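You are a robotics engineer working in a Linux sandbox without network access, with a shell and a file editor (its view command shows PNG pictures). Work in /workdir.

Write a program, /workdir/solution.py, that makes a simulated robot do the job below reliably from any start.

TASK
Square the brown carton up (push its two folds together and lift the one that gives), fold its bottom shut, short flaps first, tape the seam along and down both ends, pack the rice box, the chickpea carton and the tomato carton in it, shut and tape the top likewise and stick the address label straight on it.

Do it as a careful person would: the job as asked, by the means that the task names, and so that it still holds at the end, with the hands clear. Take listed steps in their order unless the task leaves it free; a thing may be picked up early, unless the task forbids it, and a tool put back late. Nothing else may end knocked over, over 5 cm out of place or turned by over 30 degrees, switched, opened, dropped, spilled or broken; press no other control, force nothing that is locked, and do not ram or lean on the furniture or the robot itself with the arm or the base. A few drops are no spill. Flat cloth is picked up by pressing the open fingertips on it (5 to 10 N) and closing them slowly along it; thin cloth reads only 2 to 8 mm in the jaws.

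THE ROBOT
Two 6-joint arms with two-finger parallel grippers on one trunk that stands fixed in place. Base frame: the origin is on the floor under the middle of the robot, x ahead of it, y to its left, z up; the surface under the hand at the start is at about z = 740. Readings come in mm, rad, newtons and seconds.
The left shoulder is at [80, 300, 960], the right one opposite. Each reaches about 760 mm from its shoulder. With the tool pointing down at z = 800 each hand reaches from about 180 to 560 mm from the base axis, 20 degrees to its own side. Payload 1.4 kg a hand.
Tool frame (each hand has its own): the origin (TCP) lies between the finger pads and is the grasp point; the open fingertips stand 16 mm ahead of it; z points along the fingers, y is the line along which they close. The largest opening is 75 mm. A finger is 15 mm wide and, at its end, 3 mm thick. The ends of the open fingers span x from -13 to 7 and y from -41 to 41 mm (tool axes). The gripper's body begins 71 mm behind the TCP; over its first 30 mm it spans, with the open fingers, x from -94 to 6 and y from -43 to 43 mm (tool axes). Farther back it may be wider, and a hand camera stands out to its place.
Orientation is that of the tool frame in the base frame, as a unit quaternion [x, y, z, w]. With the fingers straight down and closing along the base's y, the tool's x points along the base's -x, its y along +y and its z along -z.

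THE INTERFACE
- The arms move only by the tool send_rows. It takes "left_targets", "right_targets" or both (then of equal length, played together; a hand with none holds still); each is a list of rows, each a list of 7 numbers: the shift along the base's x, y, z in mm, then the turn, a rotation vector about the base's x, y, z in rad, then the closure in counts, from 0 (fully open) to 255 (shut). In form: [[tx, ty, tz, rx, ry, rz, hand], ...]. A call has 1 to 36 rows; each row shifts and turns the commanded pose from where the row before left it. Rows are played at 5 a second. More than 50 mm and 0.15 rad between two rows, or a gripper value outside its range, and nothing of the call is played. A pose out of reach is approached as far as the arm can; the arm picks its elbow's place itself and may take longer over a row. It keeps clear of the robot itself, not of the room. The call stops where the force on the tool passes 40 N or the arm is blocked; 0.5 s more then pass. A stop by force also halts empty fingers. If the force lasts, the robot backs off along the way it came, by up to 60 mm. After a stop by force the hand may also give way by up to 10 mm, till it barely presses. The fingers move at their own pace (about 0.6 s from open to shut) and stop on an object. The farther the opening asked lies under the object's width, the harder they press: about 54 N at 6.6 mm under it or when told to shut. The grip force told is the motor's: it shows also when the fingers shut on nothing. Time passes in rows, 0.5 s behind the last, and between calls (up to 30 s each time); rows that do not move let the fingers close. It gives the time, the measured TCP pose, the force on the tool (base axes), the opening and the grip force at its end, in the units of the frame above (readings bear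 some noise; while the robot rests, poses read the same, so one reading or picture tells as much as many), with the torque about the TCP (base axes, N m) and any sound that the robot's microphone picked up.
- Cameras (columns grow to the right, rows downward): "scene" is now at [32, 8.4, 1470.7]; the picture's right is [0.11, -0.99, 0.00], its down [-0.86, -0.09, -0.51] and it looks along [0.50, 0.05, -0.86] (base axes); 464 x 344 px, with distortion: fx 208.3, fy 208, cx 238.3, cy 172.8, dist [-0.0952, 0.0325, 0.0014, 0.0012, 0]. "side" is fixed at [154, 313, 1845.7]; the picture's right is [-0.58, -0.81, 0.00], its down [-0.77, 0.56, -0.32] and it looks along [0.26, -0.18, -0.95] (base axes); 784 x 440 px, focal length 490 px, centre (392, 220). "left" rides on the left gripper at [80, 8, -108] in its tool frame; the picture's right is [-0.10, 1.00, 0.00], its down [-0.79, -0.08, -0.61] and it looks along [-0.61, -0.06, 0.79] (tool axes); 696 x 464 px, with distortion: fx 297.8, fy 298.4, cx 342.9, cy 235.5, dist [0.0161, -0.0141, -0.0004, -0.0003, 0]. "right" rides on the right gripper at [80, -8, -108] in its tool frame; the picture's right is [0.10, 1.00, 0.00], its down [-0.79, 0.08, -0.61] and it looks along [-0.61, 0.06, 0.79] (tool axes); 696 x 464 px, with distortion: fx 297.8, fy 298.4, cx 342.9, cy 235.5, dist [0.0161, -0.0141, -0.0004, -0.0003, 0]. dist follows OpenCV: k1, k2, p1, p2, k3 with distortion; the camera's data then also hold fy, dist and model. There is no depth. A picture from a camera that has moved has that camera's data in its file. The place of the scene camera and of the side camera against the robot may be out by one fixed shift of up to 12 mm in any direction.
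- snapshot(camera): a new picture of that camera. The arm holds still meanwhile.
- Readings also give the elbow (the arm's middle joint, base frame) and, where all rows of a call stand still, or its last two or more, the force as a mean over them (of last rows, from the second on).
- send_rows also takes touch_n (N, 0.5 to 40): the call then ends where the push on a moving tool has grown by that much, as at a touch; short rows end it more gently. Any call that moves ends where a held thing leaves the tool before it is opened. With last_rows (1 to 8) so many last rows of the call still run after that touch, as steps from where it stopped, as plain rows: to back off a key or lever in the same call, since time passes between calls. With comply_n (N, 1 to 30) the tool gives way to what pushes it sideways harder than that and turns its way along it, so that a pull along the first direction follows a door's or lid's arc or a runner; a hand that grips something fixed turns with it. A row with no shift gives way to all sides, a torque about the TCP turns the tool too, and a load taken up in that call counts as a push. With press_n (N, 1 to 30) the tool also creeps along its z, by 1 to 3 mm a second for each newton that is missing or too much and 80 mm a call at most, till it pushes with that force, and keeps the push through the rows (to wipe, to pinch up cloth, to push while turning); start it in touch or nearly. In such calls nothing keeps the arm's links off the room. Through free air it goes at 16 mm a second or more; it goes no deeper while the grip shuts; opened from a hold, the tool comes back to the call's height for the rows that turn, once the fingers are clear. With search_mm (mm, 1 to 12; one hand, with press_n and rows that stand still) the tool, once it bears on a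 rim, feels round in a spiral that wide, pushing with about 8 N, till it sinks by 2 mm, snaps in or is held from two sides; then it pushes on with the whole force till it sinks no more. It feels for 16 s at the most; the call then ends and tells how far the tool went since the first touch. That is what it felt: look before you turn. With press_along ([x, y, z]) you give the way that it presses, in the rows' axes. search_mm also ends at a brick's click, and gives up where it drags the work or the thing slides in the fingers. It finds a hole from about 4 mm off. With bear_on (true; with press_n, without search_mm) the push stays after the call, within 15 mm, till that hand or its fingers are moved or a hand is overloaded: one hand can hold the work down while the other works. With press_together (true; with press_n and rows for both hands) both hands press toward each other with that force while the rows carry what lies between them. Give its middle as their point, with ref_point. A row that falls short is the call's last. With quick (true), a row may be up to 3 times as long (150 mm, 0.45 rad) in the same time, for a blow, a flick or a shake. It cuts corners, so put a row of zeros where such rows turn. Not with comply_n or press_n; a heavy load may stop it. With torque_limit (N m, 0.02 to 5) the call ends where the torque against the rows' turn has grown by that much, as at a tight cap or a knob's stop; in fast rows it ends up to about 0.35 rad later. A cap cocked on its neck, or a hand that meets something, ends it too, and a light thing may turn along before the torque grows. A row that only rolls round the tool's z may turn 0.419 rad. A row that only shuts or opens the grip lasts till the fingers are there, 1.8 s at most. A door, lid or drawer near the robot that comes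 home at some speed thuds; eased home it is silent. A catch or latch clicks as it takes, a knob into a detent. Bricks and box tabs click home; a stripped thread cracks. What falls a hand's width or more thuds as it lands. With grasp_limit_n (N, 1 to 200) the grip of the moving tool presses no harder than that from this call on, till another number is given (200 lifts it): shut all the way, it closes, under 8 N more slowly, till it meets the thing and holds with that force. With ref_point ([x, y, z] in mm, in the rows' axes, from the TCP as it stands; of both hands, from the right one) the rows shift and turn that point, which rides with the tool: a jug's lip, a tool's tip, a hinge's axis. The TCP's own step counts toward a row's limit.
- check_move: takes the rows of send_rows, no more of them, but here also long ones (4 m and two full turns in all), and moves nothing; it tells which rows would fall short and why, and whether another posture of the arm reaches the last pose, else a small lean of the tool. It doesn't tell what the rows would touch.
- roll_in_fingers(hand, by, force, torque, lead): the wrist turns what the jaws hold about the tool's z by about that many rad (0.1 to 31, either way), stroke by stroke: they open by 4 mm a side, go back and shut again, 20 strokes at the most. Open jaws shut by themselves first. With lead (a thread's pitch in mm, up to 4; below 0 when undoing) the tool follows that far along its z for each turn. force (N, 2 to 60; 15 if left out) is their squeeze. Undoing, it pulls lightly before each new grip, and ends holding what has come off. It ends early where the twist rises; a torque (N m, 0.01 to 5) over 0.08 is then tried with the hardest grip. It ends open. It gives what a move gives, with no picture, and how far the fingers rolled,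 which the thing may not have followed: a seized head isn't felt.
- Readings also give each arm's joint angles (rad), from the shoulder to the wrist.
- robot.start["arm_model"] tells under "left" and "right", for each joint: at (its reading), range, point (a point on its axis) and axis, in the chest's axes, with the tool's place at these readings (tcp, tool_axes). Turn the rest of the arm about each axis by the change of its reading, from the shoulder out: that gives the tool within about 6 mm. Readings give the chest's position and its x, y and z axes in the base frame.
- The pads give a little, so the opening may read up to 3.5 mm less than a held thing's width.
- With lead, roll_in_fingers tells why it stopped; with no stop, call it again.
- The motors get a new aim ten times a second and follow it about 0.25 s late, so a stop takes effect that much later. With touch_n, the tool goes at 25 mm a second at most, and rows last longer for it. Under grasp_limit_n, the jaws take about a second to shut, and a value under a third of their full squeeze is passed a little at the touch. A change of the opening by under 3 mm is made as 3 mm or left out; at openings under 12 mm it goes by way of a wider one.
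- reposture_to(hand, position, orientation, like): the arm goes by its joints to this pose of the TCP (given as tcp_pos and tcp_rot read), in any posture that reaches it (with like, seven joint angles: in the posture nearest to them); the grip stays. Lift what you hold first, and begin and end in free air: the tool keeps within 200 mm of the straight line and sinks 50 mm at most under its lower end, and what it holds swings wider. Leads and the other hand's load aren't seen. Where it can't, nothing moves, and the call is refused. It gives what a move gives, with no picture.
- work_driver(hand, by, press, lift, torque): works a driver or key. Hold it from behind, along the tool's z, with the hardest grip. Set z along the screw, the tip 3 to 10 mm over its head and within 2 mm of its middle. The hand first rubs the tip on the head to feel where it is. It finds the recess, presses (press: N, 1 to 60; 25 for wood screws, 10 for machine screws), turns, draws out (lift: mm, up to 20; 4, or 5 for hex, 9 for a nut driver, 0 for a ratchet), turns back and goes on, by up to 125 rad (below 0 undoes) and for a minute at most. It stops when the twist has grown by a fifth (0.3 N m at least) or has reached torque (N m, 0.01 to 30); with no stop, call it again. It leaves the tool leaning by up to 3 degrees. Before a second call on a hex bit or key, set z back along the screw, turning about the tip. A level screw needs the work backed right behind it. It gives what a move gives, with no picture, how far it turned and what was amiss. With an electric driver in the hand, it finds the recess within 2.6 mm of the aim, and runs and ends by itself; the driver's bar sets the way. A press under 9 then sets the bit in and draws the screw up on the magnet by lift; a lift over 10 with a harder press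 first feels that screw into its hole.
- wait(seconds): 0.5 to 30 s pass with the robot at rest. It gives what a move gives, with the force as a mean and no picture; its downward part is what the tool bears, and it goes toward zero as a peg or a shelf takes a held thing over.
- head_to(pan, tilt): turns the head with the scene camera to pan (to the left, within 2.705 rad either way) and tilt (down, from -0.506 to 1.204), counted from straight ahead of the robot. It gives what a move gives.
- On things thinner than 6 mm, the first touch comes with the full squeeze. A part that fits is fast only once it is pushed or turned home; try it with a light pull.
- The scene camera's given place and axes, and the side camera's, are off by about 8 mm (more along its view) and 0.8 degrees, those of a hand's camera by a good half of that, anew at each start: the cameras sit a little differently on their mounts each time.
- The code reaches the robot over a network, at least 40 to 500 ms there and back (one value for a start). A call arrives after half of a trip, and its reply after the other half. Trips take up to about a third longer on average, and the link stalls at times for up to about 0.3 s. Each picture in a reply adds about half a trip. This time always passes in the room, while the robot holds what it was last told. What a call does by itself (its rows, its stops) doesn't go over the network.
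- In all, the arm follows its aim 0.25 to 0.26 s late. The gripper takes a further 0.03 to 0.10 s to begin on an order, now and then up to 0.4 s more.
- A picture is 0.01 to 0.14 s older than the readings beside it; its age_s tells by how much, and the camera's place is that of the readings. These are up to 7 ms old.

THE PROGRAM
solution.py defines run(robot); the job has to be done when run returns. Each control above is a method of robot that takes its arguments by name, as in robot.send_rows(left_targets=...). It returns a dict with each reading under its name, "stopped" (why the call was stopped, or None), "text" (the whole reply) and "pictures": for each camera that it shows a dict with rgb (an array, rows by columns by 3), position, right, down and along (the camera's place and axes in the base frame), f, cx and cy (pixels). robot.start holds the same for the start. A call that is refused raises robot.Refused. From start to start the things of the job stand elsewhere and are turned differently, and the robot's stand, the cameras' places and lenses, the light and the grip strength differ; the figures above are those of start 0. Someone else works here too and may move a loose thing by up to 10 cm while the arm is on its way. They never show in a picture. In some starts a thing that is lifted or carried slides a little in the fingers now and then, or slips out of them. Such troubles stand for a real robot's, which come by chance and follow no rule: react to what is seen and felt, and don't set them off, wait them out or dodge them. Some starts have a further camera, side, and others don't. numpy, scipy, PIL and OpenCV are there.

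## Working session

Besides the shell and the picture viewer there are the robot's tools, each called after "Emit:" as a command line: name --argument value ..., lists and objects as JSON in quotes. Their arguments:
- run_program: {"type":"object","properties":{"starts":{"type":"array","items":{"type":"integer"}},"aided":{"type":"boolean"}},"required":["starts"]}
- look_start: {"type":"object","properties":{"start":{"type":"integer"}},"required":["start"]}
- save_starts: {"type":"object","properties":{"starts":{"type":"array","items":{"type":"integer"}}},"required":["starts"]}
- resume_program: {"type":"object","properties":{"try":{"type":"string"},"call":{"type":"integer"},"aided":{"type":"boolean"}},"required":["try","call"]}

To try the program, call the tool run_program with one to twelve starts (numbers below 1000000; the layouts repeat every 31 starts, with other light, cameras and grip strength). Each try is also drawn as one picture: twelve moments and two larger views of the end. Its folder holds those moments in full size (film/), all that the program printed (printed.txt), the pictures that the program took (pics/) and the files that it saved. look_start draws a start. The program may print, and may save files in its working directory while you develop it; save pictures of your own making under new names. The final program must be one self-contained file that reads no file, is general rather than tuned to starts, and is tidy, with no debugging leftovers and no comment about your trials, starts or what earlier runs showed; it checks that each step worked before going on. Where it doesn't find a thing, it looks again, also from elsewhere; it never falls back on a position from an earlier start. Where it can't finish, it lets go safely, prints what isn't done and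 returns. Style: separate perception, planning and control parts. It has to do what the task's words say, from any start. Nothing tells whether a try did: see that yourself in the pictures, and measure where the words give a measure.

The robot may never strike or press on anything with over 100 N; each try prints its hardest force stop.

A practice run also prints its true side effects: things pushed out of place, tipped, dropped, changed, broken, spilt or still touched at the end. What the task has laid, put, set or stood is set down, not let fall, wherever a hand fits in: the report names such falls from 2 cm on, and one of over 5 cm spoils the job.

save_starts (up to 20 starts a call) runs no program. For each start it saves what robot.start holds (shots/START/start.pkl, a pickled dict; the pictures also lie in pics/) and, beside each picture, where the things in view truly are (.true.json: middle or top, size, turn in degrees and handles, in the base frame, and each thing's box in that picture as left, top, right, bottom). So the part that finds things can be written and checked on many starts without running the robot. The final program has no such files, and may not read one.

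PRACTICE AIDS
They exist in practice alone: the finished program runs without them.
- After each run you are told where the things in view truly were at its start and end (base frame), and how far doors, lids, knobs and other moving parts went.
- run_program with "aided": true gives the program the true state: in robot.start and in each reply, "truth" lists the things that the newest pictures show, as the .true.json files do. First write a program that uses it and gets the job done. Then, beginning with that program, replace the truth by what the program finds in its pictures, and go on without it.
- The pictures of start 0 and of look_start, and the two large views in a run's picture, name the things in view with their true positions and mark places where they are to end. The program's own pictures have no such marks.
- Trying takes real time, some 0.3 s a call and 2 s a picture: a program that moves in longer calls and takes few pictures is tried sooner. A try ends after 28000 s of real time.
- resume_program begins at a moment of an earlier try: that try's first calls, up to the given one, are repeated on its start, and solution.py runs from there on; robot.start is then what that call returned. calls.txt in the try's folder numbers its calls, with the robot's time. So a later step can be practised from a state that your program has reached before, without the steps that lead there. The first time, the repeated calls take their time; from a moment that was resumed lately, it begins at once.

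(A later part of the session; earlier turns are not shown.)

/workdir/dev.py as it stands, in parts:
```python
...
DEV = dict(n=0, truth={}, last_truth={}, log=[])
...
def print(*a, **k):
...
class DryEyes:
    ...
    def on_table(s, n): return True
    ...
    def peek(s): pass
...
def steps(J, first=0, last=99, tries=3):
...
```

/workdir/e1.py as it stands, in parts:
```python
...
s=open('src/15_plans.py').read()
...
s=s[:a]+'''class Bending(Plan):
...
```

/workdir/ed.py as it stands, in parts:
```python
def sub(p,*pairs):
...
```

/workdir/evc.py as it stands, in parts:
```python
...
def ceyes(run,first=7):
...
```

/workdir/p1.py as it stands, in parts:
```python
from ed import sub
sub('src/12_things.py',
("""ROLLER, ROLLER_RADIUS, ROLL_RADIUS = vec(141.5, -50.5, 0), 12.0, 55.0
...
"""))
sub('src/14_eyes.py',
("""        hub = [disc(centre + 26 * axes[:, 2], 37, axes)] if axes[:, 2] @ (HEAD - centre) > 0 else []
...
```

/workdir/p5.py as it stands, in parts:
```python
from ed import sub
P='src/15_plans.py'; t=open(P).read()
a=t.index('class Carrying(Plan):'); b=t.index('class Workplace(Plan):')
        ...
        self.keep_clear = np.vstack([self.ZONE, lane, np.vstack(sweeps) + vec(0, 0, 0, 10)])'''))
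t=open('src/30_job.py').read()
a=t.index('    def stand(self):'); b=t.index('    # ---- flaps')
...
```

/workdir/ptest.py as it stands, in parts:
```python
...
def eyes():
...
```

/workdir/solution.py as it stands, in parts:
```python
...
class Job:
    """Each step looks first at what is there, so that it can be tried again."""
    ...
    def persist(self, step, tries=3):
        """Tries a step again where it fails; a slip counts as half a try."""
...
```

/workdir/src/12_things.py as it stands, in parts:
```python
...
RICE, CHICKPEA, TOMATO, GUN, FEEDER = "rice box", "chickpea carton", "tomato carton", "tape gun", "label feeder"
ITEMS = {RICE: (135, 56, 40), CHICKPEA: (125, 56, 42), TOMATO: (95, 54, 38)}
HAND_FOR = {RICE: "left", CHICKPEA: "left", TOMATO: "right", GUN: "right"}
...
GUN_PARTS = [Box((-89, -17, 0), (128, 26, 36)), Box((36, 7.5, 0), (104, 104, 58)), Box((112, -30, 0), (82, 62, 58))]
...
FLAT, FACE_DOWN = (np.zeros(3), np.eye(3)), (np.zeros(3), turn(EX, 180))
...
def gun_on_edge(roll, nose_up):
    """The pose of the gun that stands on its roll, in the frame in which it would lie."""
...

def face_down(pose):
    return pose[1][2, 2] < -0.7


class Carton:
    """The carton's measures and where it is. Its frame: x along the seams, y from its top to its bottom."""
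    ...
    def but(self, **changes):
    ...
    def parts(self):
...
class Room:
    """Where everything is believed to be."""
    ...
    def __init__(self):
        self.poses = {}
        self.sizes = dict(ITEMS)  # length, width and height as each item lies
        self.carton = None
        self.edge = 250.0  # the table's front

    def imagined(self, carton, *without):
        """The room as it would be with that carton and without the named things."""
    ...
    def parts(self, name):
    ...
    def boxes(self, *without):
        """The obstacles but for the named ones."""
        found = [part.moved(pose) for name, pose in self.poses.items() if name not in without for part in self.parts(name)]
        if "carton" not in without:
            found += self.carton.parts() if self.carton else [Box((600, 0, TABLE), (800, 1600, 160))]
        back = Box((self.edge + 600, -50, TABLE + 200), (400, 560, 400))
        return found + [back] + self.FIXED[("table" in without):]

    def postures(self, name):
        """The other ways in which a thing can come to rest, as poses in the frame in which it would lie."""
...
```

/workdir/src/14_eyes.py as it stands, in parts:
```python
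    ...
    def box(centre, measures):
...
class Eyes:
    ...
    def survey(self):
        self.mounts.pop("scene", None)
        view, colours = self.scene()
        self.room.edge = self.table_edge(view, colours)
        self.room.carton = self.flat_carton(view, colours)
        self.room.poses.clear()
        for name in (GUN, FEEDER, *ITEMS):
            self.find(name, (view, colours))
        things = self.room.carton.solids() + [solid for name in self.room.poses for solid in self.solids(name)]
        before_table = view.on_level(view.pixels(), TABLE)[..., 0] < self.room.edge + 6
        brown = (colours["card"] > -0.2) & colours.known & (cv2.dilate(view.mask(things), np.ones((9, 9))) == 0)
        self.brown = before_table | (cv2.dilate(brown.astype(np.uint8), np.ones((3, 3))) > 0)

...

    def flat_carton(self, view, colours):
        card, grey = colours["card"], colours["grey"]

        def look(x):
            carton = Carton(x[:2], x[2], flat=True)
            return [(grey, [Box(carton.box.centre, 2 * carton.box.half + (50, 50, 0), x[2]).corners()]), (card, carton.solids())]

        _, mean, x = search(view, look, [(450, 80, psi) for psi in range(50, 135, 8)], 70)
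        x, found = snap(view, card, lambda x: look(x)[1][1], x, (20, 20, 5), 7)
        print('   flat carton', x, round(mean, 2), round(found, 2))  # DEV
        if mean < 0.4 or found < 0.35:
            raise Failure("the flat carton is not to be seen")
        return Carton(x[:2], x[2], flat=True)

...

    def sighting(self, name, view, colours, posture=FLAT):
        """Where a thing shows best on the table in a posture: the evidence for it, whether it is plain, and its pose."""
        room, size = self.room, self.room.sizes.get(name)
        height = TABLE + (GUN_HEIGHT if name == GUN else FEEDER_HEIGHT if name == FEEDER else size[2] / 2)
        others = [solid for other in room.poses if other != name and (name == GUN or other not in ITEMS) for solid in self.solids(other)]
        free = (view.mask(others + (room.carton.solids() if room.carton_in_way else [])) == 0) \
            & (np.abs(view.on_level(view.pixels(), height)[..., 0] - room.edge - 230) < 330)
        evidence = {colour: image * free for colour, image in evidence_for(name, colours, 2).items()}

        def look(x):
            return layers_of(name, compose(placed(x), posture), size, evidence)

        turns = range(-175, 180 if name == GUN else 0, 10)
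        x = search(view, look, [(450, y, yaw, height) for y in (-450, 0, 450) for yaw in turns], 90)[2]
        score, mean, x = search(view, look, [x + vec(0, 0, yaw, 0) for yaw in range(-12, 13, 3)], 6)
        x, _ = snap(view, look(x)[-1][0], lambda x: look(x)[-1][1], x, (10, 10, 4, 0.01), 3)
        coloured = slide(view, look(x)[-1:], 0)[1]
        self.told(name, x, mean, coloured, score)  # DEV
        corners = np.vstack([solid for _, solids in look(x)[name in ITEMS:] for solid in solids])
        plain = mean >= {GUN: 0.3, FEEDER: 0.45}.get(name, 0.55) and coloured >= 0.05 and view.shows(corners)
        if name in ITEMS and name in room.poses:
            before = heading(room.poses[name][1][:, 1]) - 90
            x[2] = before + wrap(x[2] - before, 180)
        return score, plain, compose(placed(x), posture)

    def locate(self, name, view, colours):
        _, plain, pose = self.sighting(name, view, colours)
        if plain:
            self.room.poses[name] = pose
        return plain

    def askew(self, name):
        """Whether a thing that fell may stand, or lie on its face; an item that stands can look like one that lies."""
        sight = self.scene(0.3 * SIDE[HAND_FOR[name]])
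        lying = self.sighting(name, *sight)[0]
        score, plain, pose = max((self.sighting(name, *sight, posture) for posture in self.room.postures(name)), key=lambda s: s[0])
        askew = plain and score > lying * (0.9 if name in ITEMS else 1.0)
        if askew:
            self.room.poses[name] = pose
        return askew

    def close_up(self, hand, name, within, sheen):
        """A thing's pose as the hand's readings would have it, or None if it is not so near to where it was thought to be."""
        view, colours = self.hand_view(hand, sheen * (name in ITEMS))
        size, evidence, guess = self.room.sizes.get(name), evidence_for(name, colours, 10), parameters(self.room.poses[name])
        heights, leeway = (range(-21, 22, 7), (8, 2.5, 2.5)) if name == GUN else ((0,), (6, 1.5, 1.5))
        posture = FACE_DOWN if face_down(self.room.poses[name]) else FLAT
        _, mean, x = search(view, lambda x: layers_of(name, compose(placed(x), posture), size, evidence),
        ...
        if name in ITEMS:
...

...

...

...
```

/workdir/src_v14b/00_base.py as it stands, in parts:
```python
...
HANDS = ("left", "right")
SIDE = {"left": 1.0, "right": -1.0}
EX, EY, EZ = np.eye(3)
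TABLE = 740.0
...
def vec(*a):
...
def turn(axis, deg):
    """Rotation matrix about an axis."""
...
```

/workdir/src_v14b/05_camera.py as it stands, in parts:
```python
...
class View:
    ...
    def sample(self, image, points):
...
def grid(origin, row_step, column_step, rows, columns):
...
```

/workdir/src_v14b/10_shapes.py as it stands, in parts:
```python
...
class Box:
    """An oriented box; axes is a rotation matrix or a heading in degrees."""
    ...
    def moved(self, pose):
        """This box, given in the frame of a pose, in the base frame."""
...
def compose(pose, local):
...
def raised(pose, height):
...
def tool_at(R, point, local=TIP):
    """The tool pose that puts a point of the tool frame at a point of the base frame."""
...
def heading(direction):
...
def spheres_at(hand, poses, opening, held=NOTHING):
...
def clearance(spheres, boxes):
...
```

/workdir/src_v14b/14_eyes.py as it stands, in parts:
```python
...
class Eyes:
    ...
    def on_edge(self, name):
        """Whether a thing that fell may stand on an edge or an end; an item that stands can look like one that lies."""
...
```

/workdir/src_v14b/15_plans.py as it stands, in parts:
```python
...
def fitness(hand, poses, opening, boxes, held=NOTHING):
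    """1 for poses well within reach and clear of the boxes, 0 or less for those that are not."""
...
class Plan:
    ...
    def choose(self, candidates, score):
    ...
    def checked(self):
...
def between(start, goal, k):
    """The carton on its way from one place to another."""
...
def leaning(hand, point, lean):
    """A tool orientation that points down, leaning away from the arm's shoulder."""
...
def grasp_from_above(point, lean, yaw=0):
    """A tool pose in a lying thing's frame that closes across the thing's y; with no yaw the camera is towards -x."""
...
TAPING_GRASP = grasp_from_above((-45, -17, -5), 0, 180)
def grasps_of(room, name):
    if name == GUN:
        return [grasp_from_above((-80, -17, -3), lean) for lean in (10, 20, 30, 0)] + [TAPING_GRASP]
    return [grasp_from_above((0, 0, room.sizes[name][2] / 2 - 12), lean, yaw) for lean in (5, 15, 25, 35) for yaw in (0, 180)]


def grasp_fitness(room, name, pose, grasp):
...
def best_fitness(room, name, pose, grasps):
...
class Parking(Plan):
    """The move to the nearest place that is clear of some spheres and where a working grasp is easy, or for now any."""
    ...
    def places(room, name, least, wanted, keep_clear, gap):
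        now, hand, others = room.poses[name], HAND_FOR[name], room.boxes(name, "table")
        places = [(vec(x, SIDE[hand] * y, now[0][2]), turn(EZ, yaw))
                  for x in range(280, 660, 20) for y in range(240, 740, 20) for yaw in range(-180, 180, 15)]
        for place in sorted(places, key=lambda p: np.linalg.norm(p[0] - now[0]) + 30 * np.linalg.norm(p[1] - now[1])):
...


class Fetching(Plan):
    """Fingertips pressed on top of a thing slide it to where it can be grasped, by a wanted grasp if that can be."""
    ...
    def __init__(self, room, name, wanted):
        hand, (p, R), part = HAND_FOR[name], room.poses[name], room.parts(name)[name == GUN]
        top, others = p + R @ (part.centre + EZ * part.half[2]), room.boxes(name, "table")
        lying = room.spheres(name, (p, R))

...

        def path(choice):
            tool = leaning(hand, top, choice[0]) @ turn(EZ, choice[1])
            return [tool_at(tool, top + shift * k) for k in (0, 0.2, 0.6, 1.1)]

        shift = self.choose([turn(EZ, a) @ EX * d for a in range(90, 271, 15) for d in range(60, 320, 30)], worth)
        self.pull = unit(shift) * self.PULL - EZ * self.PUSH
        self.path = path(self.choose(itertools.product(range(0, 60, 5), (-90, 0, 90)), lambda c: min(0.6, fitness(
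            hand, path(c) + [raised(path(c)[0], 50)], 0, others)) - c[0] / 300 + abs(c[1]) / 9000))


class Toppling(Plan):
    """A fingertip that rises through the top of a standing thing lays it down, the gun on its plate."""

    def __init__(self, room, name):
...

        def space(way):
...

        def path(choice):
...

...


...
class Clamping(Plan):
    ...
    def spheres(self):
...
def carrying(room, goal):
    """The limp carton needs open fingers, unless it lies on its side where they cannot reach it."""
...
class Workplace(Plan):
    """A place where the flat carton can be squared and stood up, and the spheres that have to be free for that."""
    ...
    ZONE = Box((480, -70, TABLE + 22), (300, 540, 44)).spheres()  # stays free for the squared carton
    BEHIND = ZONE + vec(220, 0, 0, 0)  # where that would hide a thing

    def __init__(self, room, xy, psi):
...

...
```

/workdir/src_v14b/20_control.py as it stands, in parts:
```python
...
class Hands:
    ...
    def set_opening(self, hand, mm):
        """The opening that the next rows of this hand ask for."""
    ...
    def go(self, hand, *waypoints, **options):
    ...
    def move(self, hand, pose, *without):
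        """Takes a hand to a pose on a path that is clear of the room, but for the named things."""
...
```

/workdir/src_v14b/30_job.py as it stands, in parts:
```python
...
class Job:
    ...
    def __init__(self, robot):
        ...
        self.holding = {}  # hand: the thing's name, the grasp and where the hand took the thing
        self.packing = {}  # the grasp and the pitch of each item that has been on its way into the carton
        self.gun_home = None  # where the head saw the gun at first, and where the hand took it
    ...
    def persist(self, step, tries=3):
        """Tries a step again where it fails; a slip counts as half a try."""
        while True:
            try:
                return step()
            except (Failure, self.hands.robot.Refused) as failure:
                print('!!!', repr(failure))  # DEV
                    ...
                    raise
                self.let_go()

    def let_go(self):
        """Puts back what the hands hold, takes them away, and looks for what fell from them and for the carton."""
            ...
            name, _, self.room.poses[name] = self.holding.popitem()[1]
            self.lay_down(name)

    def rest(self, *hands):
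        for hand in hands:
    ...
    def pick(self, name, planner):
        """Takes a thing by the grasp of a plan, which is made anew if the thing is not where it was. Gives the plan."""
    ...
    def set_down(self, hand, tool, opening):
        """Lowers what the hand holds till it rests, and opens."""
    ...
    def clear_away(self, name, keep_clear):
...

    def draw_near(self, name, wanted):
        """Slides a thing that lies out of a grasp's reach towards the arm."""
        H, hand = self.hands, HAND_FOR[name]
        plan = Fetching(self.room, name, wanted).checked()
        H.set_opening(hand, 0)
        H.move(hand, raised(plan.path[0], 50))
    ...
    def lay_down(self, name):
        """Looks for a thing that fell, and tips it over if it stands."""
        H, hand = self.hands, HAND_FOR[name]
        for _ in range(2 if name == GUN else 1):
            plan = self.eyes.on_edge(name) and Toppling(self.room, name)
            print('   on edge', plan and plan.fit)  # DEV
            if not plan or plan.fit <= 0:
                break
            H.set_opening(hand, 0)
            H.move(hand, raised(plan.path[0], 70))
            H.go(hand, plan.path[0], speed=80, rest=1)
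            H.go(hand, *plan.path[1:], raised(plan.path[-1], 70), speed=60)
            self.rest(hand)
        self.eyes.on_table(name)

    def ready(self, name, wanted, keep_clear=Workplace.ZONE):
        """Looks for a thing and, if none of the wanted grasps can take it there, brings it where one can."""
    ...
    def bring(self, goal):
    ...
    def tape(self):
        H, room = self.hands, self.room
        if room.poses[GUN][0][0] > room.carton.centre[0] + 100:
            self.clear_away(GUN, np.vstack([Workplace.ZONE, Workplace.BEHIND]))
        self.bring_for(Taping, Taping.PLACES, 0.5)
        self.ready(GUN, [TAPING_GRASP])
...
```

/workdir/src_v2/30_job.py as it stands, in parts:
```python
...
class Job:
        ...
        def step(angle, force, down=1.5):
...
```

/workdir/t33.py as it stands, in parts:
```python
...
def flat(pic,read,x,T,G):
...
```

```bash
cd /workdir; cat > p2.py <<'E'
from ed import sub
sub('src/15_plans.py',
("""    if name == GUN:
        return [grasp_from_above((-80, -17, -3), lean) for lean in (10, 20, 30, 0)] + [TAPING_GRASP]
""","""    if name == GUN and face_down(room.poses.get(GUN, FLAT)):
        return [compose(FACE_DOWN, grasp_from_above((-90, 17, -3), lean, yaw)) for yaw in (0, 180) for lean in (10, 20, 0)]
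    if name == GUN:
        return [grasp_from_above((-80, -17, -3), lean) for lean in (10, 20, 30, 0)] + [TAPING_GRASP] + \\
            [grasp_from_above((-85, -17, -3), lean, 180) for lean in (10, 20)]
"""),
('''    """A fingertip that rises through the top of a standing thing lays it down, the gun on its plate."""
''','''    """A fingertip that rises through the top of a standing thing lays it down, the gun on its plate if that can be."""
'''),
("""        def path(choice):
            tool = leaning(hand, top, choice[0]) @ turn(EZ, choice[1])
            return [tool_at(tool, top + way * d - EZ * under) for d, under in ((-65, 42), (-40, 42), (-5, 8), (60, 2))]

        way = self.choose([part.axes[:, 2] * k for k in ((-1,) if name == GUN else (-1, 1))], space)
        self.path = path(self.choose(itertools.product(range(0, 60, 5), (-90, 0, 90)), lambda c: min(0.6, fitness(
            hand, path(c) + [raised(pose, 70) for pose in path(c)], 0, others)) - c[0] / 300 - abs(c[1]) / 9000))
""","""        def path(side, lean, roll):
            way, tool = part.axes[:, 2] * side, leaning(hand, top, lean) @ turn(EZ, roll)
            return [tool_at(tool, top + way * d - EZ * under) for d, under in ((-65, 42), (-40, 42), (-5, 8), (60, 2))]

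        def score(choice):
            side, lean, roll = choice
            fit = min(0.6, space(part.axes[:, 2] * side), fitness(hand, path(*choice) + [raised(p, 70) for p in path(*choice)], 0, others))
            return fit * (1 - lean / 100 - abs(roll) / 5000) * (0.05 if name == GUN and side > 0 else 1)

        self.path = path(*self.choose(itertools.product((-1, 1), range(0, 60, 5), (-90, 0, 90)), score))


class Upending(Plan):
    \"\"\"The gun that lies on its face is taken by its handle and stood on its edge, where it can be toppled on its plate.\"\"\"
    STANDING = compose((EY * 80, np.eye(3)), gun_on_edge(-102, 10))  # in the frame in which it will lie

    def __init__(self, room):
        others, self.fit = room.boxes(GUN), 0.0
        grasps = {k: g for k, g in enumerate(grasps_of(room, GUN)) if grasp_fitness(room, GUN, room.poses[GUN], g) > 0.05}
        lying = grasps_of(room.imagined(room.carton, GUN), GUN)
        for place in Parking.places(room, GUN, 0.3, lying, Workplace.ZONE, 30) if grasps else ():
            self.place = compose(place, self.STANDING)
            for self.grasp in grasps.values():
                tool = compose(self.place, self.grasp)
                self.fit = fitness("right", [tool, raised(tool, 65), self.away(tool)], 60, others)
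                if self.fit > 0.3 and clearance(room.spheres(GUN, self.place), others[:-len(room.FIXED)]) > 50:
                    return
        self.fit = 0.0

    @staticmethod
    def away(tool):
        return tool[0] - tool[1][:, 2] * 70, tool[1]
"""))
E
python3 p2.py
cat > t3.py <<'E'
exec(open('/workdir/ev.py').read())
import time
def P(x,y,h,post=FLAT):
    R=turn(EZ,h); p=vec(x,y,769)-R@post[0]*vec(1,1,0); return compose((p,R),post)
post=Room().postures(GUN)
open_=dict(tip=90,short=92,long=(50,50))
cases={'423':(272,P(570,-523,62,FACE_DOWN),Carton((465,-108),95,tip=270,shut=2)),
'430':(270,P(673,-577,88,post[0]),Carton((453,-111),99,tip=90,shut=1)),
'420':(268,P(466,50,-79),Carton((461,-230),93,tip=90,shut=1)),
'420b':(268,P(466,150,-79),Carton((461,-120),93,tip=90,shut=1)),
'420c':(268,P(466,150,-79,FACE_DOWN),Carton((461,-120),93,tip=90,shut=1)),
'420d':(268,P(466,150,-79,post[0]),Carton((461,-120),93,tip=90,shut=1)),
'419':(224,P(640,-364,142),Carton((451,-111),98,**open_)),
'221':(270,P(717,-365,164,post[1]),Carton((462,-112),95,**open_)),
'366':(250,P(579,-280,126,post[3]),Carton((445,-55),113,**open_)),
'249':(270,P(593,-365,17),Carton((462,-12),95,tip=270,shut=2)),
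'332':(270,P(479,-565,85,post[1]),Carton((462,-112),95,**open_)),
'371':(270,P(566,-669,-147),Carton((462,-112),95,**open_))}
def mkroom(e,pose,c):
    room=Room(); room.edge=e; room.carton=c; room.poses={GUN:pose,TOMATO:(vec(380,-500,759),turn(EZ,40)),FEEDER:(vec(600,280,815),turn(EZ,-110))}; return room
if __name__=='__main__':
  for k,(e,pose,c) in cases.items():
    room=mkroom(e,pose,c); t0=time.time()
    for back in (1,0):
        if not back: room.edge=e; B=Room.boxes; room.boxes=lambda *w: [b for b in B(room,*w) if abs(b.centre[2]-TABLE-200)>1]
        if face_down(pose):
            u=Upending(room); r=('upend',round(u.fit,2),np.round([grasp_fitness(room,GUN,pose,g) for g in grasps_of(room,GUN)],2))+((u.place[0].round(),round(heading(u.place[1][:,0]))) if u.fit>0 else ())
        elif pose[1][2,2]<0.7:
            u=Toppling(room,GUN); r=('topple',round(u.fit,3),'plate' if (u.path[-1][0]-u.path[0][0])@pose[1][:,2]<0 else 'face')
        else: r=('lying',[round(grasp_fitness(room,GUN,pose,g),2) for g in grasps_of(room,GUN)],round(Fetching(room,GUN,[TAPING_GRASP]).fit,2))
        print(k,'sign' if back else 'none',r,round(time.time()-t0,1))
  for g in grasps_of(mkroom(*cases['420']),GUN):
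    pose=P(400,-400,20 if g[1][0,0]<0 else 200); s=spheres_at('right',[compose(pose,g)],60)[0]; print(round(clearance(s,[p.moved(pose) for p in GUN_PARTS[1:]])),end=' ')
E
python3 t3.py
```

```text
423 sign ('upend', 0.0, array([-1. , -1.4, -0.8, -0.9, -0.8, -1.2])) 0.0
423 none ('upend', 0.0, array([-1. , -1.4, -0.8, -0.9, -0.8, -1.2])) 0.0
430 sign ('topple', 0.259, 'plate') 0.1
430 none ('topple', 0.259, 'plate') 0.1
420 sign ('lying', [np.float64(-2.48), np.float64(-4.19), np.float64(-6.02), np.float64(-0.91), np.float64(-2.42), np.float64(-2.41), np.float64(-1.12)], np.float64(0.43)) 0.2
420 none ('lying', [np.float64(-2.48), np.float64(-4.19), np.float64(-6.02), np.float64(-0.91), np.float64(-2.42), np.float64(-2.41), np.float64(-1.12)], np.float64(0.43)) 0.3
420b sign ('lying', [np.float64(-6.38), np.float64(-8.27), np.float64(-10.26), np.float64(-4.58), np.float64(-6.32), np.float64(-6.29), np.float64(-4.82)], np.float64(-0.86)) 0.1
420b none ('lying', [np.float64(-6.38), np.float64(-8.27), np.float64(-10.26), np.float64(-4.58), np.float64(-6.32), np.float64(-6.29), np.float64(-4.82)], np.float64(-0.86)) 0.3
420c sign ('upend', 0.0, array([-7.9, -9.8, -6.2, -7.7, -6.3, -9.1])) 0.0
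420c none ('upend', 0.0, array([-7.9, -9.8, -6.2, -7.7, -6.3, -9.1])) 0.0
420d sign ('topple', np.float64(-0.006), 'face') 0.1
420d none ('topple', np.float64(-0.006), 'face') 0.1
419 sign ('lying', [np.float64(-7.25), np.float64(-9.58), np.float64(-11.94), np.float64(-4.96), np.float64(-7.2), np.float64(-7.15), np.float64(-5.29)], np.float64(0.42)) 0.2
419 none ('lying', [np.float64(-7.25), np.float64(-9.58), np.float64(-11.94), np.float64(-4.96), np.float64(-7.2), np.float64(-7.15), np.float64(-5.29)], np.float64(0.42)) 0.3
221 sign ('topple', np.float64(-0.01), 'face') 0.1
221 none ('topple', 0.379, 'plate') 0.1
366 sign ('topple', 0.06, 'plate') 0.1
366 none ('topple', 0.42, 'plate') 0.2
249 sign ('lying', [1.0, 1.0, np.float64(0.99), np.float64(0.5), np.float64(-2.77), np.float64(-2.8), np.float64(-3.1)], np.float64(0.44)) 0.2
249 none ('lying', [1.0, 1.0, np.float64(0.99), np.float64(0.5), np.float64(-2.77), np.float64(-2.8), np.float64(-3.1)], np.float64(0.47)) 0.5
332 sign ('topple', 0.499, 'plate') 0.1
332 none ('topple', 0.499, 'plate') 0.2
371 sign ('lying', [np.float64(-6.24), np.float64(-7.6), np.float64(-9.11), np.float64(-5.03), np.float64(-6.18), np.float64(-6.18), np.float64(-5.18)], 0.51) 0.2
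371 none ('lying', [np.float64(-6.24), np.float64(-7.6), np.float64(-9.11), np.float64(-5.03), np.float64(-6.18), np.float64(-6.18), np.float64(-5.18)], 0.51) 0.4
13 25 35 1 23 46 26 
```

```bash
cd /workdir; cat > p3.py <<'E'
from ed import sub
sub('src/12_things.py',
("""def face_down(pose):
    return pose[1][2, 2] < -0.7
""","""def posture_of(pose):
    \"\"\"On which side a thing lies.\"\"\"
    return FACE_DOWN if pose[1][2, 2] < -0.7 else FLAT
"""),
("""        self.edge = 250.0  # the table's front
""","""        self.edge = 250.0  # the table's front
        self.sign = -330.0  # how far to the right the board at the back of the table reaches
"""),
("""        back = Box((self.edge + 600, -50, TABLE + 200), (400, 560, 400))
""","""        back = Box((self.edge + 600, (230 + self.sign) / 2, TABLE + 200), (400, 230 - self.sign, 400))
"""))
sub('src/14_eyes.py',
("""        self.room.carton = self.flat_carton(view, colours)
""","""        self.room.sign = self.sign(view, colours)
        self.room.carton = self.flat_carton(view, colours)
"""),
("""    def flat_carton(self""","""    def sign(self, view, colours):
        white = view.sample(colours["white"], grid((self.room.edge + 510, -330, TABLE), 4 * EX, 4 * EY, 20, 200)) > 0
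        columns = np.flatnonzero(white.mean(0) > 0.15)
        return -330.0 + (np.clip(4 * columns[0] - 15, 0, 220) if len(columns) > 70 else 0)

    def flat_carton(self"""),
("def sighting(self, name, view, colours, posture=FLAT):","def sighting(self, name, view, colours, posture):"),
("{GUN: 0.3, FEEDER: 0.45}","{GUN: 0.27, FEEDER: 0.45}"),
("""        _, plain, pose = self.sighting(name, view, colours)
""","""        _, plain, pose = self.sighting(name, view, colours, posture_of(self.room.poses.get(name, FLAT)))
"""),
("""        lying = self.sighting(name, *sight)[0]
        score, plain, pose = max((self.sighting(name, *sight, posture) for posture in self.room.postures(name)), key=lambda s: s[0])
        askew = plain and score > lying * (0.9 if name in ITEMS else 1.0)
        if askew:
            self.room.poses[name] = pose
        return askew
""","""        flat = self.sighting(name, *sight, FLAT)
        other = max((self.sighting(name, *sight, posture) for posture in self.room.postures(name)), key=lambda s: s[0])
        askew = other[1] and other[0] > flat[0] * (0.9 if name in ITEMS else 1.0)
        if askew or flat[1]:
            self.room.poses[name] = (other if askew else flat)[2]
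        return askew
"""),
("posture = FACE_DOWN if face_down(self.room.poses[name]) else FLAT","posture = posture_of(self.room.poses[name])"))
sub('src/15_plans.py',
("face_down(room.poses.get(GUN, FLAT)):","posture_of(room.poses.get(GUN, FLAT)) is FACE_DOWN:"),
("""        places = [(vec(x, SIDE[hand] * y, now[0][2]), turn(EZ, yaw))
""","""        places = [(vec(x, SIDE[hand] * y, now[0][2]), turn(EZ, yaw) @ posture_of(now)[1])
"""),
("top, others = p + R @ (part.centre + EZ * part.half[2]), room","top, others = p + R @ part.centre + EZ * part.half[2], room"),
("""        others, self.fit = room.boxes(GUN), 0.0
        grasps = {k: g for k, g in enumerate(grasps_of(room, GUN)) if grasp_fitness(room, GUN, room.poses[GUN], g) > 0.05}
        lying = grasps_of(room.imagined(room.carton, GUN), GUN)
        for place in Parking.places(room, GUN, 0.3, lying, Workplace.ZONE, 30) if grasps else ():
            self.place = compose(place, self.STANDING)
            for self.grasp in grasps.values():
                tool = compose(self.place, self.grasp)
                self.fit = fitness("right", [tool, raised(tool, 65), self.away(tool)], 60, others)
                if self.fit > 0.3 and clearance(room.spheres(GUN, self.place), others[:-len(room.FIXED)]) > 50:
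                    return
        self.fit = 0.0
""","""        grasps = [g for g in grasps_of(room, GUN) if grasp_fitness(room, GUN, room.poses[GUN], g) > 0.05]
        after = room.imagined(room.carton)
        after.poses[GUN] = compose(room.poses[GUN], FACE_DOWN)
        for place in Parking.places(after, GUN, 0.3, grasps_of(after, GUN), Workplace.ZONE, 14) if grasps else ():
            self.place = after.poses[GUN] = compose(place, self.STANDING)
            for self.grasp in grasps:
                tool = compose(self.place, self.grasp)
                self.fit = fitness("right", [tool, raised(tool, 65), self.away(tool)], 60, room.boxes(GUN))
                if self.fit > 0.3 and clearance(room.spheres(GUN, self.place), room.boxes(GUN, "table")) > 35 \\
                        and Toppling(after, GUN).fit > 0.1:
                    return
        self.fit = 0.0
"""),
("""    BEHIND = ZONE + vec(220, 0, 0, 0)  # where that would hide a thing
""","""    AROUND = np.vstack([ZONE, ZONE + vec(220, 0, 0, 0), ZONE + vec(0, 300, 0, 0)])  # with what lies beyond it for the right arm
"""))
sub('src/30_job.py',
("""        self.packing = {}  #""","""        self.fallen = set()  # the things that have slipped from a hand and are not seen to yet
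        self.packing = {}  #"""),
("""        while True:
            try:
                return step()
""","""        for again in itertools.count():
            try:
                if again:
                    self.let_go()
                return step()
"""),
("""                    raise
                self.let_go()
""","""                    raise
"""),
("""            self.lay_down(name)

    def rest""","""            self.fallen.add(name)
        for name in sorted(self.fallen):
            self.lay_down(name)
            self.fallen.remove(name)

    def rest"""),
("""        plan = Fetching(self.room, name, wanted).checked()
""","""        plan = self.make_way(name, lambda room: Fetching(room, name, wanted)).checked()
"""),
("""    def draw_near(self""","""    def make_way(self, name, planner):
        \"\"\"Gives a plan for a thing; the carton is moved aside first if it keeps the plan from fitting.\"\"\"
        room, c = self.room, self.room.carton
        if planner(room).fit <= 0 and room.carton_in_way:
            thing = room.spheres(name, room.poses[name])
            for y, x in itertools.product((-230, 40), (460, max(room.edge + 100, 390), 520)):
                goal = c.but(xy=(x, y), psi=90)
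                if clearance(thing, between(c, goal, 0.5).parts() + goal.parts()) > min(20, clearance(thing, c.parts())) and \\
                        clearance(goal.box.spheres(), room.boxes("carton", "table", name)) > 10 and \\
                        planner(room.imagined(goal)).fit > 0 and carrying(room, goal).fit > 0.1:
                    self.bring(goal)
                    self.rest(*HANDS)
                    break
        return planner(room)

    def draw_near(self"""),
("""        \"\"\"Looks for a thing that fell, and tips it over if it stands.\"\"\"
        H, hand = self.hands, HAND_FOR[name]
        for _ in range(2 if name == GUN else 1):
            plan = self.eyes.on_edge(name) and Toppling(self.room, name)
            print('   on edge', plan and plan.fit)  # DEV
            if not plan or plan.fit <= 0:
                break
            H.set_opening(hand, 0)
            H.move(hand, raised(plan.path[0], 70))
            H.go(hand, plan.path[0], speed=80, rest=1)
            H.go(hand, *plan.path[1:], raised(plan.path[-1], 70), speed=60)
            self.rest(hand)
        self.eyes.on_table(name)
""","""        \"\"\"Looks for a thing that fell, and turns it till it lies as it should.\"\"\"
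        for _ in range(6 if name == GUN else 1):
            if not self.eyes.askew(name):
                break
            print('   askew', self.room.poses[name][0], self.room.poses[name][1][2])  # DEV
            if posture_of(self.room.poses[name]) is FACE_DOWN:
                self.upend_gun()
            elif name == GUN:
                self.topple(name, self.make_way(name, lambda room: Toppling(room, name)).checked())
            elif Toppling(self.room, name).fit > 0:
                self.topple(name, Toppling(self.room, name))
        self.eyes.on_table(name)

    def topple(self, name, plan):
        H, hand = self.hands, HAND_FOR[name]
        H.set_opening(hand, 0)
        H.move(hand, raised(plan.path[0], 70))
        H.go(hand, plan.path[0], speed=80, rest=1)
        H.go(hand, *plan.path[1:], raised(plan.path[-1], 70), speed=60)
        self.rest(hand)

    def upend_gun(self):
        H, room = self.hands, self.room
        self.ready(GUN, grasps_of(room, GUN))
        plan = self.pick(GUN, lambda: Upending(room))
        tool = compose(plan.place, plan.grasp)
        H.move("right", raised(tool, 65))
        self.set_down("right", tool, 60)
        room.poses[GUN] = plan.place
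        self.eyes.peek()  # DEV
        H.go("right", plan.away(H.pose("right")), speed=40)
        self.rest("right")
"""),
("""        if room.poses[GUN][0][0] > room.carton.centre[0] + 100:
            self.clear_away(GUN, np.vstack([Workplace.ZONE, Workplace.BEHIND]))
""","""        if room.poses[GUN][0][0] > room.carton.centre[0] + 100 or room.poses[GUN][0][1] > -400:
            self.clear_away(GUN, Workplace.AROUND)
"""))
E
python3 p3.py; sed -i 's/face_down(pose)/posture_of(pose) is FACE_DOWN/' t3.py; cat >> t3.py <<'E'
  print()
  for x,y,h in ((480,-480,62),(450,-550,20),(430,-450,-30),(400,-600,150),(450,-420,-120),(500,-450,0)):
    for c in (Carton((465,-108),95,tip=270,shut=2),Carton((465,-108),95,**open_)):
      for e in (230,360):
        room=mkroom(e,P(x,y,h,FACE_DOWN),c); room.poses[TOMATO]=(vec(e+60,-420,759),turn(EZ,90)); t0=time.time(); u=Upending(room)
        print((x,y,h),e,round(best_fitness(room,GUN,room.poses[GUN],grasps_of(room,GUN)),2),round(u.fit,2),(u.place[0].round(),round(heading(u.place[1][:,0]))) if u.fit>0 else (),round(time.time()-t0,1))
E
python3 t3.py | tail -25; cat > t4.py <<'E'
exec(open('/workdir/evc.py').read())
import os
for run in sorted(glob.glob('runs/104_start*')):
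    run=os.path.basename(run); E,d=ceyes(run); print('SIGN',run,E.room.sign)
E
python3 t4.py | grep SIGN; sed -n 136,175p dev.py; cat e.py
```

```text
13 25 35 1 23 46 26 
(480, -480, 62) 230 1.0 0.46 (array([ 512., -396.,  796.]), -45) 0.8
(480, -480, 62) 360 1.0 0.46 (array([ 573., -572.,  796.]), -150) 1.3
(480, -480, 62) 230 1.0 0.46 (array([ 512., -396.,  796.]), -45) 0.8
(480, -480, 62) 360 1.0 0.46 (array([ 573., -572.,  796.]), -150) 1.3
(450, -550, 20) 230 1.0 0.49 (array([ 512., -467.,  796.]), -60) 1.1
(450, -550, 20) 360 1.0 0.41 (array([ 549., -589.,  796.]), -120) 1.5
(450, -550, 20) 230 1.0 0.49 (array([ 512., -467.,  796.]), -60) 1.2
(450, -550, 20) 360 1.0 0.41 (array([ 549., -589.,  796.]), -120) 1.5
(430, -450, -30) 230 0.6 0.46 (array([ 512., -396.,  796.]), -45) 0.5
(430, -450, -30) 360 0.27 0.34 (array([ 588., -506.,  796.]), -105) 1.2
(430, -450, -30) 230 0.6 0.46 (array([ 512., -396.,  796.]), -45) 0.4
(430, -450, -30) 360 0.27 0.34 (array([ 588., -506.,  796.]), -105) 1.2
(400, -600, 150) 230 0.83 0.43 (array([ 414., -688.,  796.]), 165) 0.3
(400, -600, 150) 360 0.83 0.43 (array([ 497., -642.,  796.]), -180) 0.3
(400, -600, 150) 230 0.83 0.43 (array([ 414., -688.,  796.]), 165) 0.3
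(400, -600, 150) 360 0.83 0.43 (array([ 497., -642.,  796.]), -180) 0.3
(450, -420, -120) 230 1.0 0.43 (array([ 553., -532.,  796.]), -150) 0.5
(450, -420, -120) 360 1.0 0.46 (array([ 589., -529.,  796.]), -120) 0.5
(450, -420, -120) 230 1.0 0.43 (array([ 553., -532.,  796.]), -150) 0.5
(450, -420, -120) 360 1.0 0.46 (array([ 589., -529.,  796.]), -120) 0.5
(500, -450, 0) 230 1.0 0.46 (array([ 509., -371.,  796.]), -30) 0.4
(500, -450, 0) 360 -0.78 0.0 () 0.0
(500, -450, 0) 230 1.0 0.46 (array([ 509., -371.,  796.]), -30) 0.4
(500, -450, 0) 360 -0.78 0.0 () 0.0
SIGN 104_start410 -233.0
SIGN 104_start413 -249.0
SIGN 104_start414 -165.0
SIGN 104_start415 -330.0
SIGN 104_start416 -321.0
SIGN 104_start417 -110.0
SIGN 104_start418 -133.0
SIGN 104_start419 -330.0
SIGN 104_start420 -217.0
SIGN 104_start422 -329.0
SIGN 104_start423 -330.0
SIGN 104_start430 -117.0
def room_state(room):
    return dict(vars(room), carton=room.carton and {k: getattr(room.carton, k) for k in ('centre', 'psi', 'tip', 'flat', 'shut', 'short', 'long', 'skew')})
def load_room(room, st):
    vars(room).update(st); c = st['carton'] and dict(st['carton'])
    if c: c['tip'] = int(c['tip'])
    room.carton = c and Carton(c.pop('centre'), **c)
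    return room
def mark(J, k, label=''):
    st = dict(k=k, hands={k: v for k, v in vars(J.hands).items() if k not in ('robot', 'room', 'read')}, room=room_state(J.room), holding=J.holding, gun_home=J.gun_home, packing=J.packing,
              workplace=J.workplace and (J.workplace.flat.centre, J.workplace.keep_clear, J.workplace.flat.psi), truth=DEV['truth'], eyes={k: v for k, v in vars(J.eyes).items() if k not in ('H', 'hands', 'room')})
    pickle.dump(st, open('state%03d.pkl' % DEV['n'], 'wb')); print('=== MARK', DEV['n'], 'step', k, label, 't', round(J.hands.read['clock']))
def resume(robot, run, call):
    import glob
    J = Job(robot); d = glob.glob('/workdir/runs/%s*' % run)[0]; st = pickle.load(open(d + '/state%03d.pkl' % call, 'rb'))
    vars(J.hands).update(st['hands']); load_room(J.room, st['room']); J.holding, J.gun_home, DEV['truth'] = st['holding'], st['gun_home'], st['truth']; vars(J.eyes).update(st['eyes']); J.packing = st['packing']
    if st['workplace']: J.workplace = Workplace.__new__(Workplace); J.workplace.flat = Carton(st['workplace'][0], st['workplace'][2], flat=True); J.workplace.keep_clear = st['workplace'][1]; f = J.workplace.flat; m = f.centre + f.left * Squaring.OUTSIDE; J.workplace.side = Carton(m, f.psi, skew=18); J.workplace.standing = f.but(flat=False, tip=90, xy=(min(m[0], max(435, J.room.edge + 92)), m[1]))
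    DEV['log'] = [x for x in pickle.load(open(d + '/reads.pkl', 'rb')) if x[0] <= call]; DEV['n'] = call
    return J, st['k']
def steps(J, first=0, last=99, tries=3):
    for k, (name, step) in list(enumerate(J.steps() + [('gun back', J.return_gun)]))[first:last + 1]:
        mark(J, k, name); J.persist(step, tries)
    mark(J, k + 1, 'end')
def run(robot):
    import traceback
    try: exp(robot)
    except BaseException: print('!!! ' + traceback.format_exc()[-700:])
def exp(robot):
    steps(Job(robot), tries=1 if DRY else 3)
```

```bash
cd /workdir; cp e.py e_full.py; cat > e_a.py <<'E'
def flip(J):
    room,H=J.room,J.hands
    J.ready(GUN,grasps_of(room,GUN))
    class Up(Plan):
        def __init__(s):
            grasps=[g for g in grasps_of(room,GUN)[:4] if grasp_fitness(room,GUN,room.poses[GUN],g)>0.05]
            for place in Parking.places(room,GUN,0.3,grasps_of(room,GUN),Workplace.ZONE,14):
                s.place=compose(place,compose((EY*-60,np.eye(3)),gun_on_edge(-88,10)))
                for s.grasp in grasps:
                    tool=compose(s.place,s.grasp); s.fit=fitness('right',[tool,raised(tool,65),Upending.away(tool)],60,room.boxes(GUN))
                    if s.fit>0.3 and clearance(room.spheres(GUN,s.place),room.boxes(GUN,'table'))>35: return
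            s.fit=0
    plan=J.pick(GUN,Up); tool=compose(plan.place,plan.grasp)
    H.move('right',raised(tool,65)); J.set_down('right',tool,60); room.poses[GUN]=plan.place
    H.go('right',Upending.away(H.pose('right')),speed=40); J.rest('right')
    if J.eyes.askew(GUN) and posture_of(room.poses[GUN]) is FLAT:
        p,R=room.poses[GUN]; c=p+R@GUN_PARTS[1].centre; T=turn(EZ,180); im=room.imagined(room.carton); im.poses[GUN]=(c+T@(p-c),T@R)
        J.topple(GUN,Toppling(im,GUN))
def exp(robot):
    J=Job(robot); steps(J,0,1); room=J.room
    for k in range(2):
        print('=== FLIP'); J.persist(lambda: flip(J)); print('=== RECOVER'); J.fallen.add(GUN); J.persist(J.let_go)
    print('=== USE'); J.persist(lambda: J.ready(GUN,[TAPING_GRASP])); print('=== END')
E
cat src/*.py dev.py e_a.py > solution.py; python3 -m py_compile solution.py
```

```text
(no output)
```

Emit:
run_program --starts '[410,416,420,430]' --aided true

```text
start 410: the program ran to its end; ended at 122 s after 53 calls; force stops 0; side effects: none; picture: runs/105_start410/film.png
truly, at the start (base frame, mm): brown carton middle [425.0, 41.0, 742.0], turned -62.0 degrees; rice box middle [390.0, 379.0, 760.0], turned 98.0 degrees; brown carton inside top [386.0, 20.0, 828.0], turned -62.0 degrees; chickpea carton middle [382.0, 233.0, 761.0], turned 11.0 degrees; tomato carton middle [361.0, -480.0, 759.0], turned -93.0 degrees; address label middle [583.0, 266.0, 815.0], turned -81.0 degrees; brown carton left bottom flap middle [329.0, 30.0, 749.0], turned to 0.0 degrees (shut 90.0, open 0.0); brown carton front bottom flap middle [342.0, -2.0, 742.0], turned to 0.0 degrees (shut 90.0, open 0.0); brown carton back bottom flap middle [421.0, -153.0, 752.0], turned to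 0.0 degrees (shut 90.0, open 0.0); brown carton left wall middle [409.0, 72.0, 749.0], turned to 2.0 degrees (shut 90.0, open 0.0); brown carton back wall middle [504.0, -109.0, 752.0], turned to 178.0 degrees (shut 90.0, open 0.0); brown carton left top flap middle [488.0, 114.0, 749.0], turned to 0.0 degrees (shut 90.0, open 0.0); brown carton front top flap middle [508.0, 85.0, 742.0], turned to 0.0 degrees (shut 90.0, open 0.0); brown carton back top flap middle [587.0, -66.0, 752.0], turned to 0.0 degrees (shut 90.0, open 0.0); label feeder middle [609.0, 270.0, 777.0], turned -81.0 degrees; red tape gun middle [543.0, -302.0, 769.0], turned -1.0 degrees
truly, at the end (base frame, mm): brown carton middle [425.0, 41.0, 742.0], turned -62.0 degrees; rice box middle [390.0, 379.0, 760.0], turned 98.0 degrees; brown carton inside top [386.0, 20.0, 828.0], turned -62.0 degrees; chickpea carton middle [519.0, 436.0, 761.0], turned 12.0 degrees; tomato carton middle [361.0, -480.0, 759.0], turned -93.0 degrees; address label middle [583.0, 266.0, 815.0], turned -81.0 degrees; red tape gun middle [460.0, -615.0, 769.0], turned 32.0 degrees
truly, parts that move: brown carton left bottom flap turns from 90 (shut) to 0 (open) degrees: 0 at the start, 0 to 0 on the way, 0 at the end; brown carton front bottom flap turns from 90 (shut) to 0 (open) degrees: 0 at the start, 0 to 0 on the way, 0 at the end; brown carton back bottom flap turns from 90 (shut) to 0 (open) degrees: 0 at the start, 0 to 0 on the way, 0 at the end; brown carton left wall turns from 90 (shut) to 0 (open) degrees: 2 at the start, 2 to 2 on the way, 2 at the end; brown carton back wall turns from 90 (shut) to 0 (open) degrees: 178 at the start, 178 to 178 on the way, 178 at the end; brown carton left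 top flap turns from 90 (shut) to 0 (open) degrees: 0 at the start, 0 to 0 on the way, 0 at the end; brown carton front top flap turns from 90 (shut) to 0 (open) degrees: 0 at the start, 0 to 0 on the way, 0 at the end; brown carton back top flap turns from 90 (shut) to 0 (open) degrees: 0 at the start, 0 to 0 on the way, 0 at the end

start 416: the program ran to its end; ended at 183 s after 72 calls; force stops 0; side effects: none; picture: runs/105_start416/film.png
truly, at the start (base frame, mm): brown carton middle [517.0, 27.0, 742.0], turned -90.0 degrees; rice box middle [477.0, 326.0, 760.0], turned -51.0 degrees; brown carton inside top [472.0, 27.0, 828.0], turned -90.0 degrees; chickpea carton middle [527.0, 207.0, 761.0], turned 175.0 degrees; tomato carton middle [520.0, -559.0, 759.0], turned 117.0 degrees; address label middle [734.0, 218.0, 815.0], turned -55.0 degrees; brown carton back bottom flap middle [422.0, -143.0, 752.0], turned to 0.0 degrees (shut 90.0, open 0.0); brown carton front bottom flap middle [423.0, 27.0, 742.0], turned to 0.0 degrees (shut 90.0, open 0.0); brown carton back wall middle [516.0, -143.0, 752.0], turned to 178.0 degrees (shut 90.0, open 0.0); brown carton left bottom flap middle [427.0, 62.0, 749.0], turned to 0.0 degrees (shut 90.0, open 0.0); brown carton left wall middle [517.0, 62.0, 749.0], turned to 2.0 degrees (shut 90.0, open 0.0); brown carton back top flap middle [610.0, -144.0, 752.0], turned to 0.0 degrees (shut 90.0, open 0.0); brown carton front top flap middle [611.0, 26.0, 742.0], turned to 0.0 degrees (shut 90.0, open 0.0); brown carton left top flap middle [607.0, 61.0, 749.0], turned to 0.0 degrees (shut 90.0, open 0.0); red tape gun middle [584.0, -359.0, 769.0], turned -11.0 degrees
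truly, at the end (base frame, mm): brown carton middle [517.0, 27.0, 742.0], turned -90.0 degrees; rice box middle [438.0, 438.0, 760.0], turned -45.0 degrees; brown carton inside top [472.0, 27.0, 828.0], turned -90.0 degrees; chickpea carton middle [619.0, 359.0, 761.0], turned -165.0 degrees; tomato carton middle [416.0, -447.0, 759.0], turned 124.0 degrees; address label middle [734.0, 218.0, 815.0], turned -55.0 degrees; red tape gun middle [453.0, -609.0, 769.0], turned 35.0 degrees
truly, parts that move: brown carton back bottom flap turns from 90 (shut) to 0 (open) degrees: 0 at the start, 0 to 0 on the way, 0 at the end; brown carton front bottom flap turns from 90 (shut) to 0 (open) degrees: 0 at the start, 0 to 0 on the way, 0 at the end; brown carton back wall turns from 90 (shut) to 0 (open) degrees: 178 at the start, 178 to 178 on the way, 178 at the end; brown carton left bottom flap turns from 90 (shut) to 0 (open) degrees: 0 at the start, 0 to 0 on the way, 0 at the end; brown carton left wall turns from 90 (shut) to 0 (open) degrees: 2 at the start, 2 to 2 on the way, 2 at the end; brown carton back top flap turns from 90 (shut) to 0 (open) degrees: 0 at the start, 0 to 0 on the way, 0 at the end; brown carton front top flap turns from 90 (shut) to 0 (open) degrees: 0 at the start, 0 to 0 on the way, 0 at the end; brown carton left top flap turns from 90 (shut) to 0 (open) degrees: 0 at the start, 0 to 0 on the way, 0 at the end

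start 420: the program ran to its end; ended at 135 s after 73 calls; force stops 0; side effects: none; picture: runs/105_start420/film.png
truly, at the start (base frame, mm): brown carton middle [431.0, 8.0, 742.0], turned -93.0 degrees; rice box middle [438.0, 331.0, 760.0], turned 9.0 degrees; brown carton inside top [386.0, 10.0, 828.0], turned -93.0 degrees; chickpea carton middle [378.0, 179.0, 761.0], turned -3.0 degrees; tomato carton middle [423.0, -521.0, 759.0], turned -170.0 degrees; address label middle [618.0, 220.0, 815.0], turned -95.0 degrees; brown carton left bottom flap middle [343.0, 48.0, 749.0], turned to 0.0 degrees (shut 90.0, open 0.0); brown carton left wall middle [433.0, 43.0, 749.0], turned to 2.0 degrees (shut 90.0, open 0.0); brown carton back bottom flap middle [328.0, -156.0, 752.0], turned to 0.0 degrees (shut 90.0, open 0.0); brown carton front bottom flap middle [337.0, 13.0, 742.0], turned to 0.0 degrees (shut 90.0, open 0.0); brown carton left top flap middle [523.0, 38.0, 749.0], turned to 0.0 degrees (shut 90.0, open 0.0); brown carton back wall middle [422.0, -162.0, 752.0], turned to 178.0 degrees (shut 90.0, open 0.0); brown carton front top flap middle [525.0, 3.0, 742.0], turned to 0.0 degrees (shut 90.0, open 0.0); label feeder middle [643.0, 218.0, 777.0], turned -95.0 degrees; brown carton back top flap middle [515.0, -167.0, 752.0], turned to 0.0 degrees (shut 90.0, open 0.0); red tape gun middle [471.0, -356.0, 769.0], turned 12.0 degrees
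truly, at the end (base frame, mm): brown carton middle [430.0, 9.0, 742.0], turned -93.0 degrees; rice box middle [555.0, 422.0, 760.0], turned 0.0 degrees; brown carton inside top [386.0, 11.0, 828.0], turned -93.0 degrees; chickpea carton middle [377.0, 419.0, 761.0], turned -1.0 degrees; tomato carton middle [423.0, -521.0, 759.0], turned -170.0 degrees; address label middle [618.0, 220.0, 815.0], turned -95.0 degrees; red tape gun middle [457.0, -661.0, 769.0], turned 13.0 degrees
truly, parts that move: brown carton left bottom flap turns from 90 (shut) to 0 (open) degrees: 0 at the start, 0 to 0 on the way, 0 at the end; brown carton left wall turns from 90 (shut) to 0 (open) degrees: 2 at the start, 2 to 2 on the way, 2 at the end; brown carton back bottom flap turns from 90 (shut) to 0 (open) degrees: 0 at the start, 0 to 0 on the way, 0 at the end; brown carton front bottom flap turns from 90 (shut) to 0 (open) degrees: 0 at the start, 0 to 0 on the way, 0 at the end; brown carton left top flap turns from 90 (shut) to 0 (open) degrees: 0 at the start, 0 to 0 on the way, 0 at the end; brown carton back wall turns from 90 (shut) to 0 (open) degrees: 178 at the start, 178 to 178 on the way, 178 at the end; brown carton front top flap turns from 90 (shut) to 0 (open) degrees: 0 at the start, 0 to 0 on the way, 0 at the end; brown carton back top flap turns from 90 (shut) to 0 (open) degrees: 0 at the start, 0 to 0 on the way, 0 at the end

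start 430: the program ran to its end; ended at 101 s after 53 calls; force stops 0; side effects: none; picture: runs/105_start430/film.png
truly, at the start (base frame, mm): brown carton middle [445.0, 70.0, 742.0], turned -96.0 degrees; rice box middle [494.0, 433.0, 760.0], turned -75.0 degrees; brown carton inside top [400.0, 74.0, 828.0], turned -96.0 degrees; chickpea carton middle [436.0, 277.0, 761.0], turned -101.0 degrees; tomato carton middle [357.0, -454.0, 759.0], turned -117.0 degrees; address label middle [571.0, 268.0, 815.0], turned -101.0 degrees; brown carton back bottom flap middle [335.0, -90.0, 752.0], turned to 0.0 degrees (shut 90.0, open 0.0); brown carton back wall middle [428.0, -99.0, 752.0], turned to 178.0 degrees (shut 90.0, open 0.0); brown carton front bottom flap middle [351.0, 79.0, 742.0], turned to 0.0 degrees (shut 90.0, open 0.0); brown carton left bottom flap middle [358.0, 114.0, 749.0], turned to 0.0 degrees (shut 90.0, open 0.0); brown carton left wall middle [448.0, 105.0, 749.0], turned to 2.0 degrees (shut 90.0, open 0.0); brown carton back top flap middle [521.0, -108.0, 752.0], turned to 0.0 degrees (shut 90.0, open 0.0); brown carton front top flap middle [538.0, 61.0, 742.0], turned to 0.0 degrees (shut 90.0, open 0.0); brown carton left top flap middle [537.0, 96.0, 749.0], turned to 0.0 degrees (shut 90.0, open 0.0); red tape gun middle [500.0, -306.0, 769.0], turned -1.0 degrees
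truly, at the end (base frame, mm): rice box middle [494.0, 433.0, 760.0], turned -75.0 degrees; brown carton inside top [400.0, 74.0, 828.0], turned -96.0 degrees; chickpea carton middle [340.0, 305.0, 761.0], turned -105.0 degrees; tomato carton middle [357.0, -454.0, 759.0], turned -117.0 degrees; address label middle [571.0, 268.0, 815.0], turned -101.0 degrees; red tape gun middle [459.0, -627.0, 769.0], turned 32.0 degrees
truly, parts that move: brown carton back bottom flap turns from 90 (shut) to 0 (open) degrees: 0 at the start, 0 to 0 on the way, 0 at the end; brown carton back wall turns from 90 (shut) to 0 (open) degrees: 178 at the start, 178 to 178 on the way, 178 at the end; brown carton front bottom flap turns from 90 (shut) to 0 (open) degrees: 0 at the start, 0 to 0 on the way, 0 at the end; brown carton left bottom flap turns from 90 (shut) to 0 (open) degrees: 0 at the start, 0 to 0 on the way, 0 at the end; brown carton left wall turns from 90 (shut) to 0 (open) degrees: 2 at the start, 2 to 2 on the way, 2 at the end; brown carton back top flap turns from 90 (shut) to 0 (open) degrees: 0 at the start, 0 to 0 on the way, 0 at the end; brown carton front top flap turns from 90 (shut) to 0 (open) degrees: 0 at the start, 0 to 0 on the way, 0 at the end; brown carton left top flap turns from 90 (shut) to 0 (open) degrees: 0 at the start, 0 to 0 on the way, 0 at the end
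```

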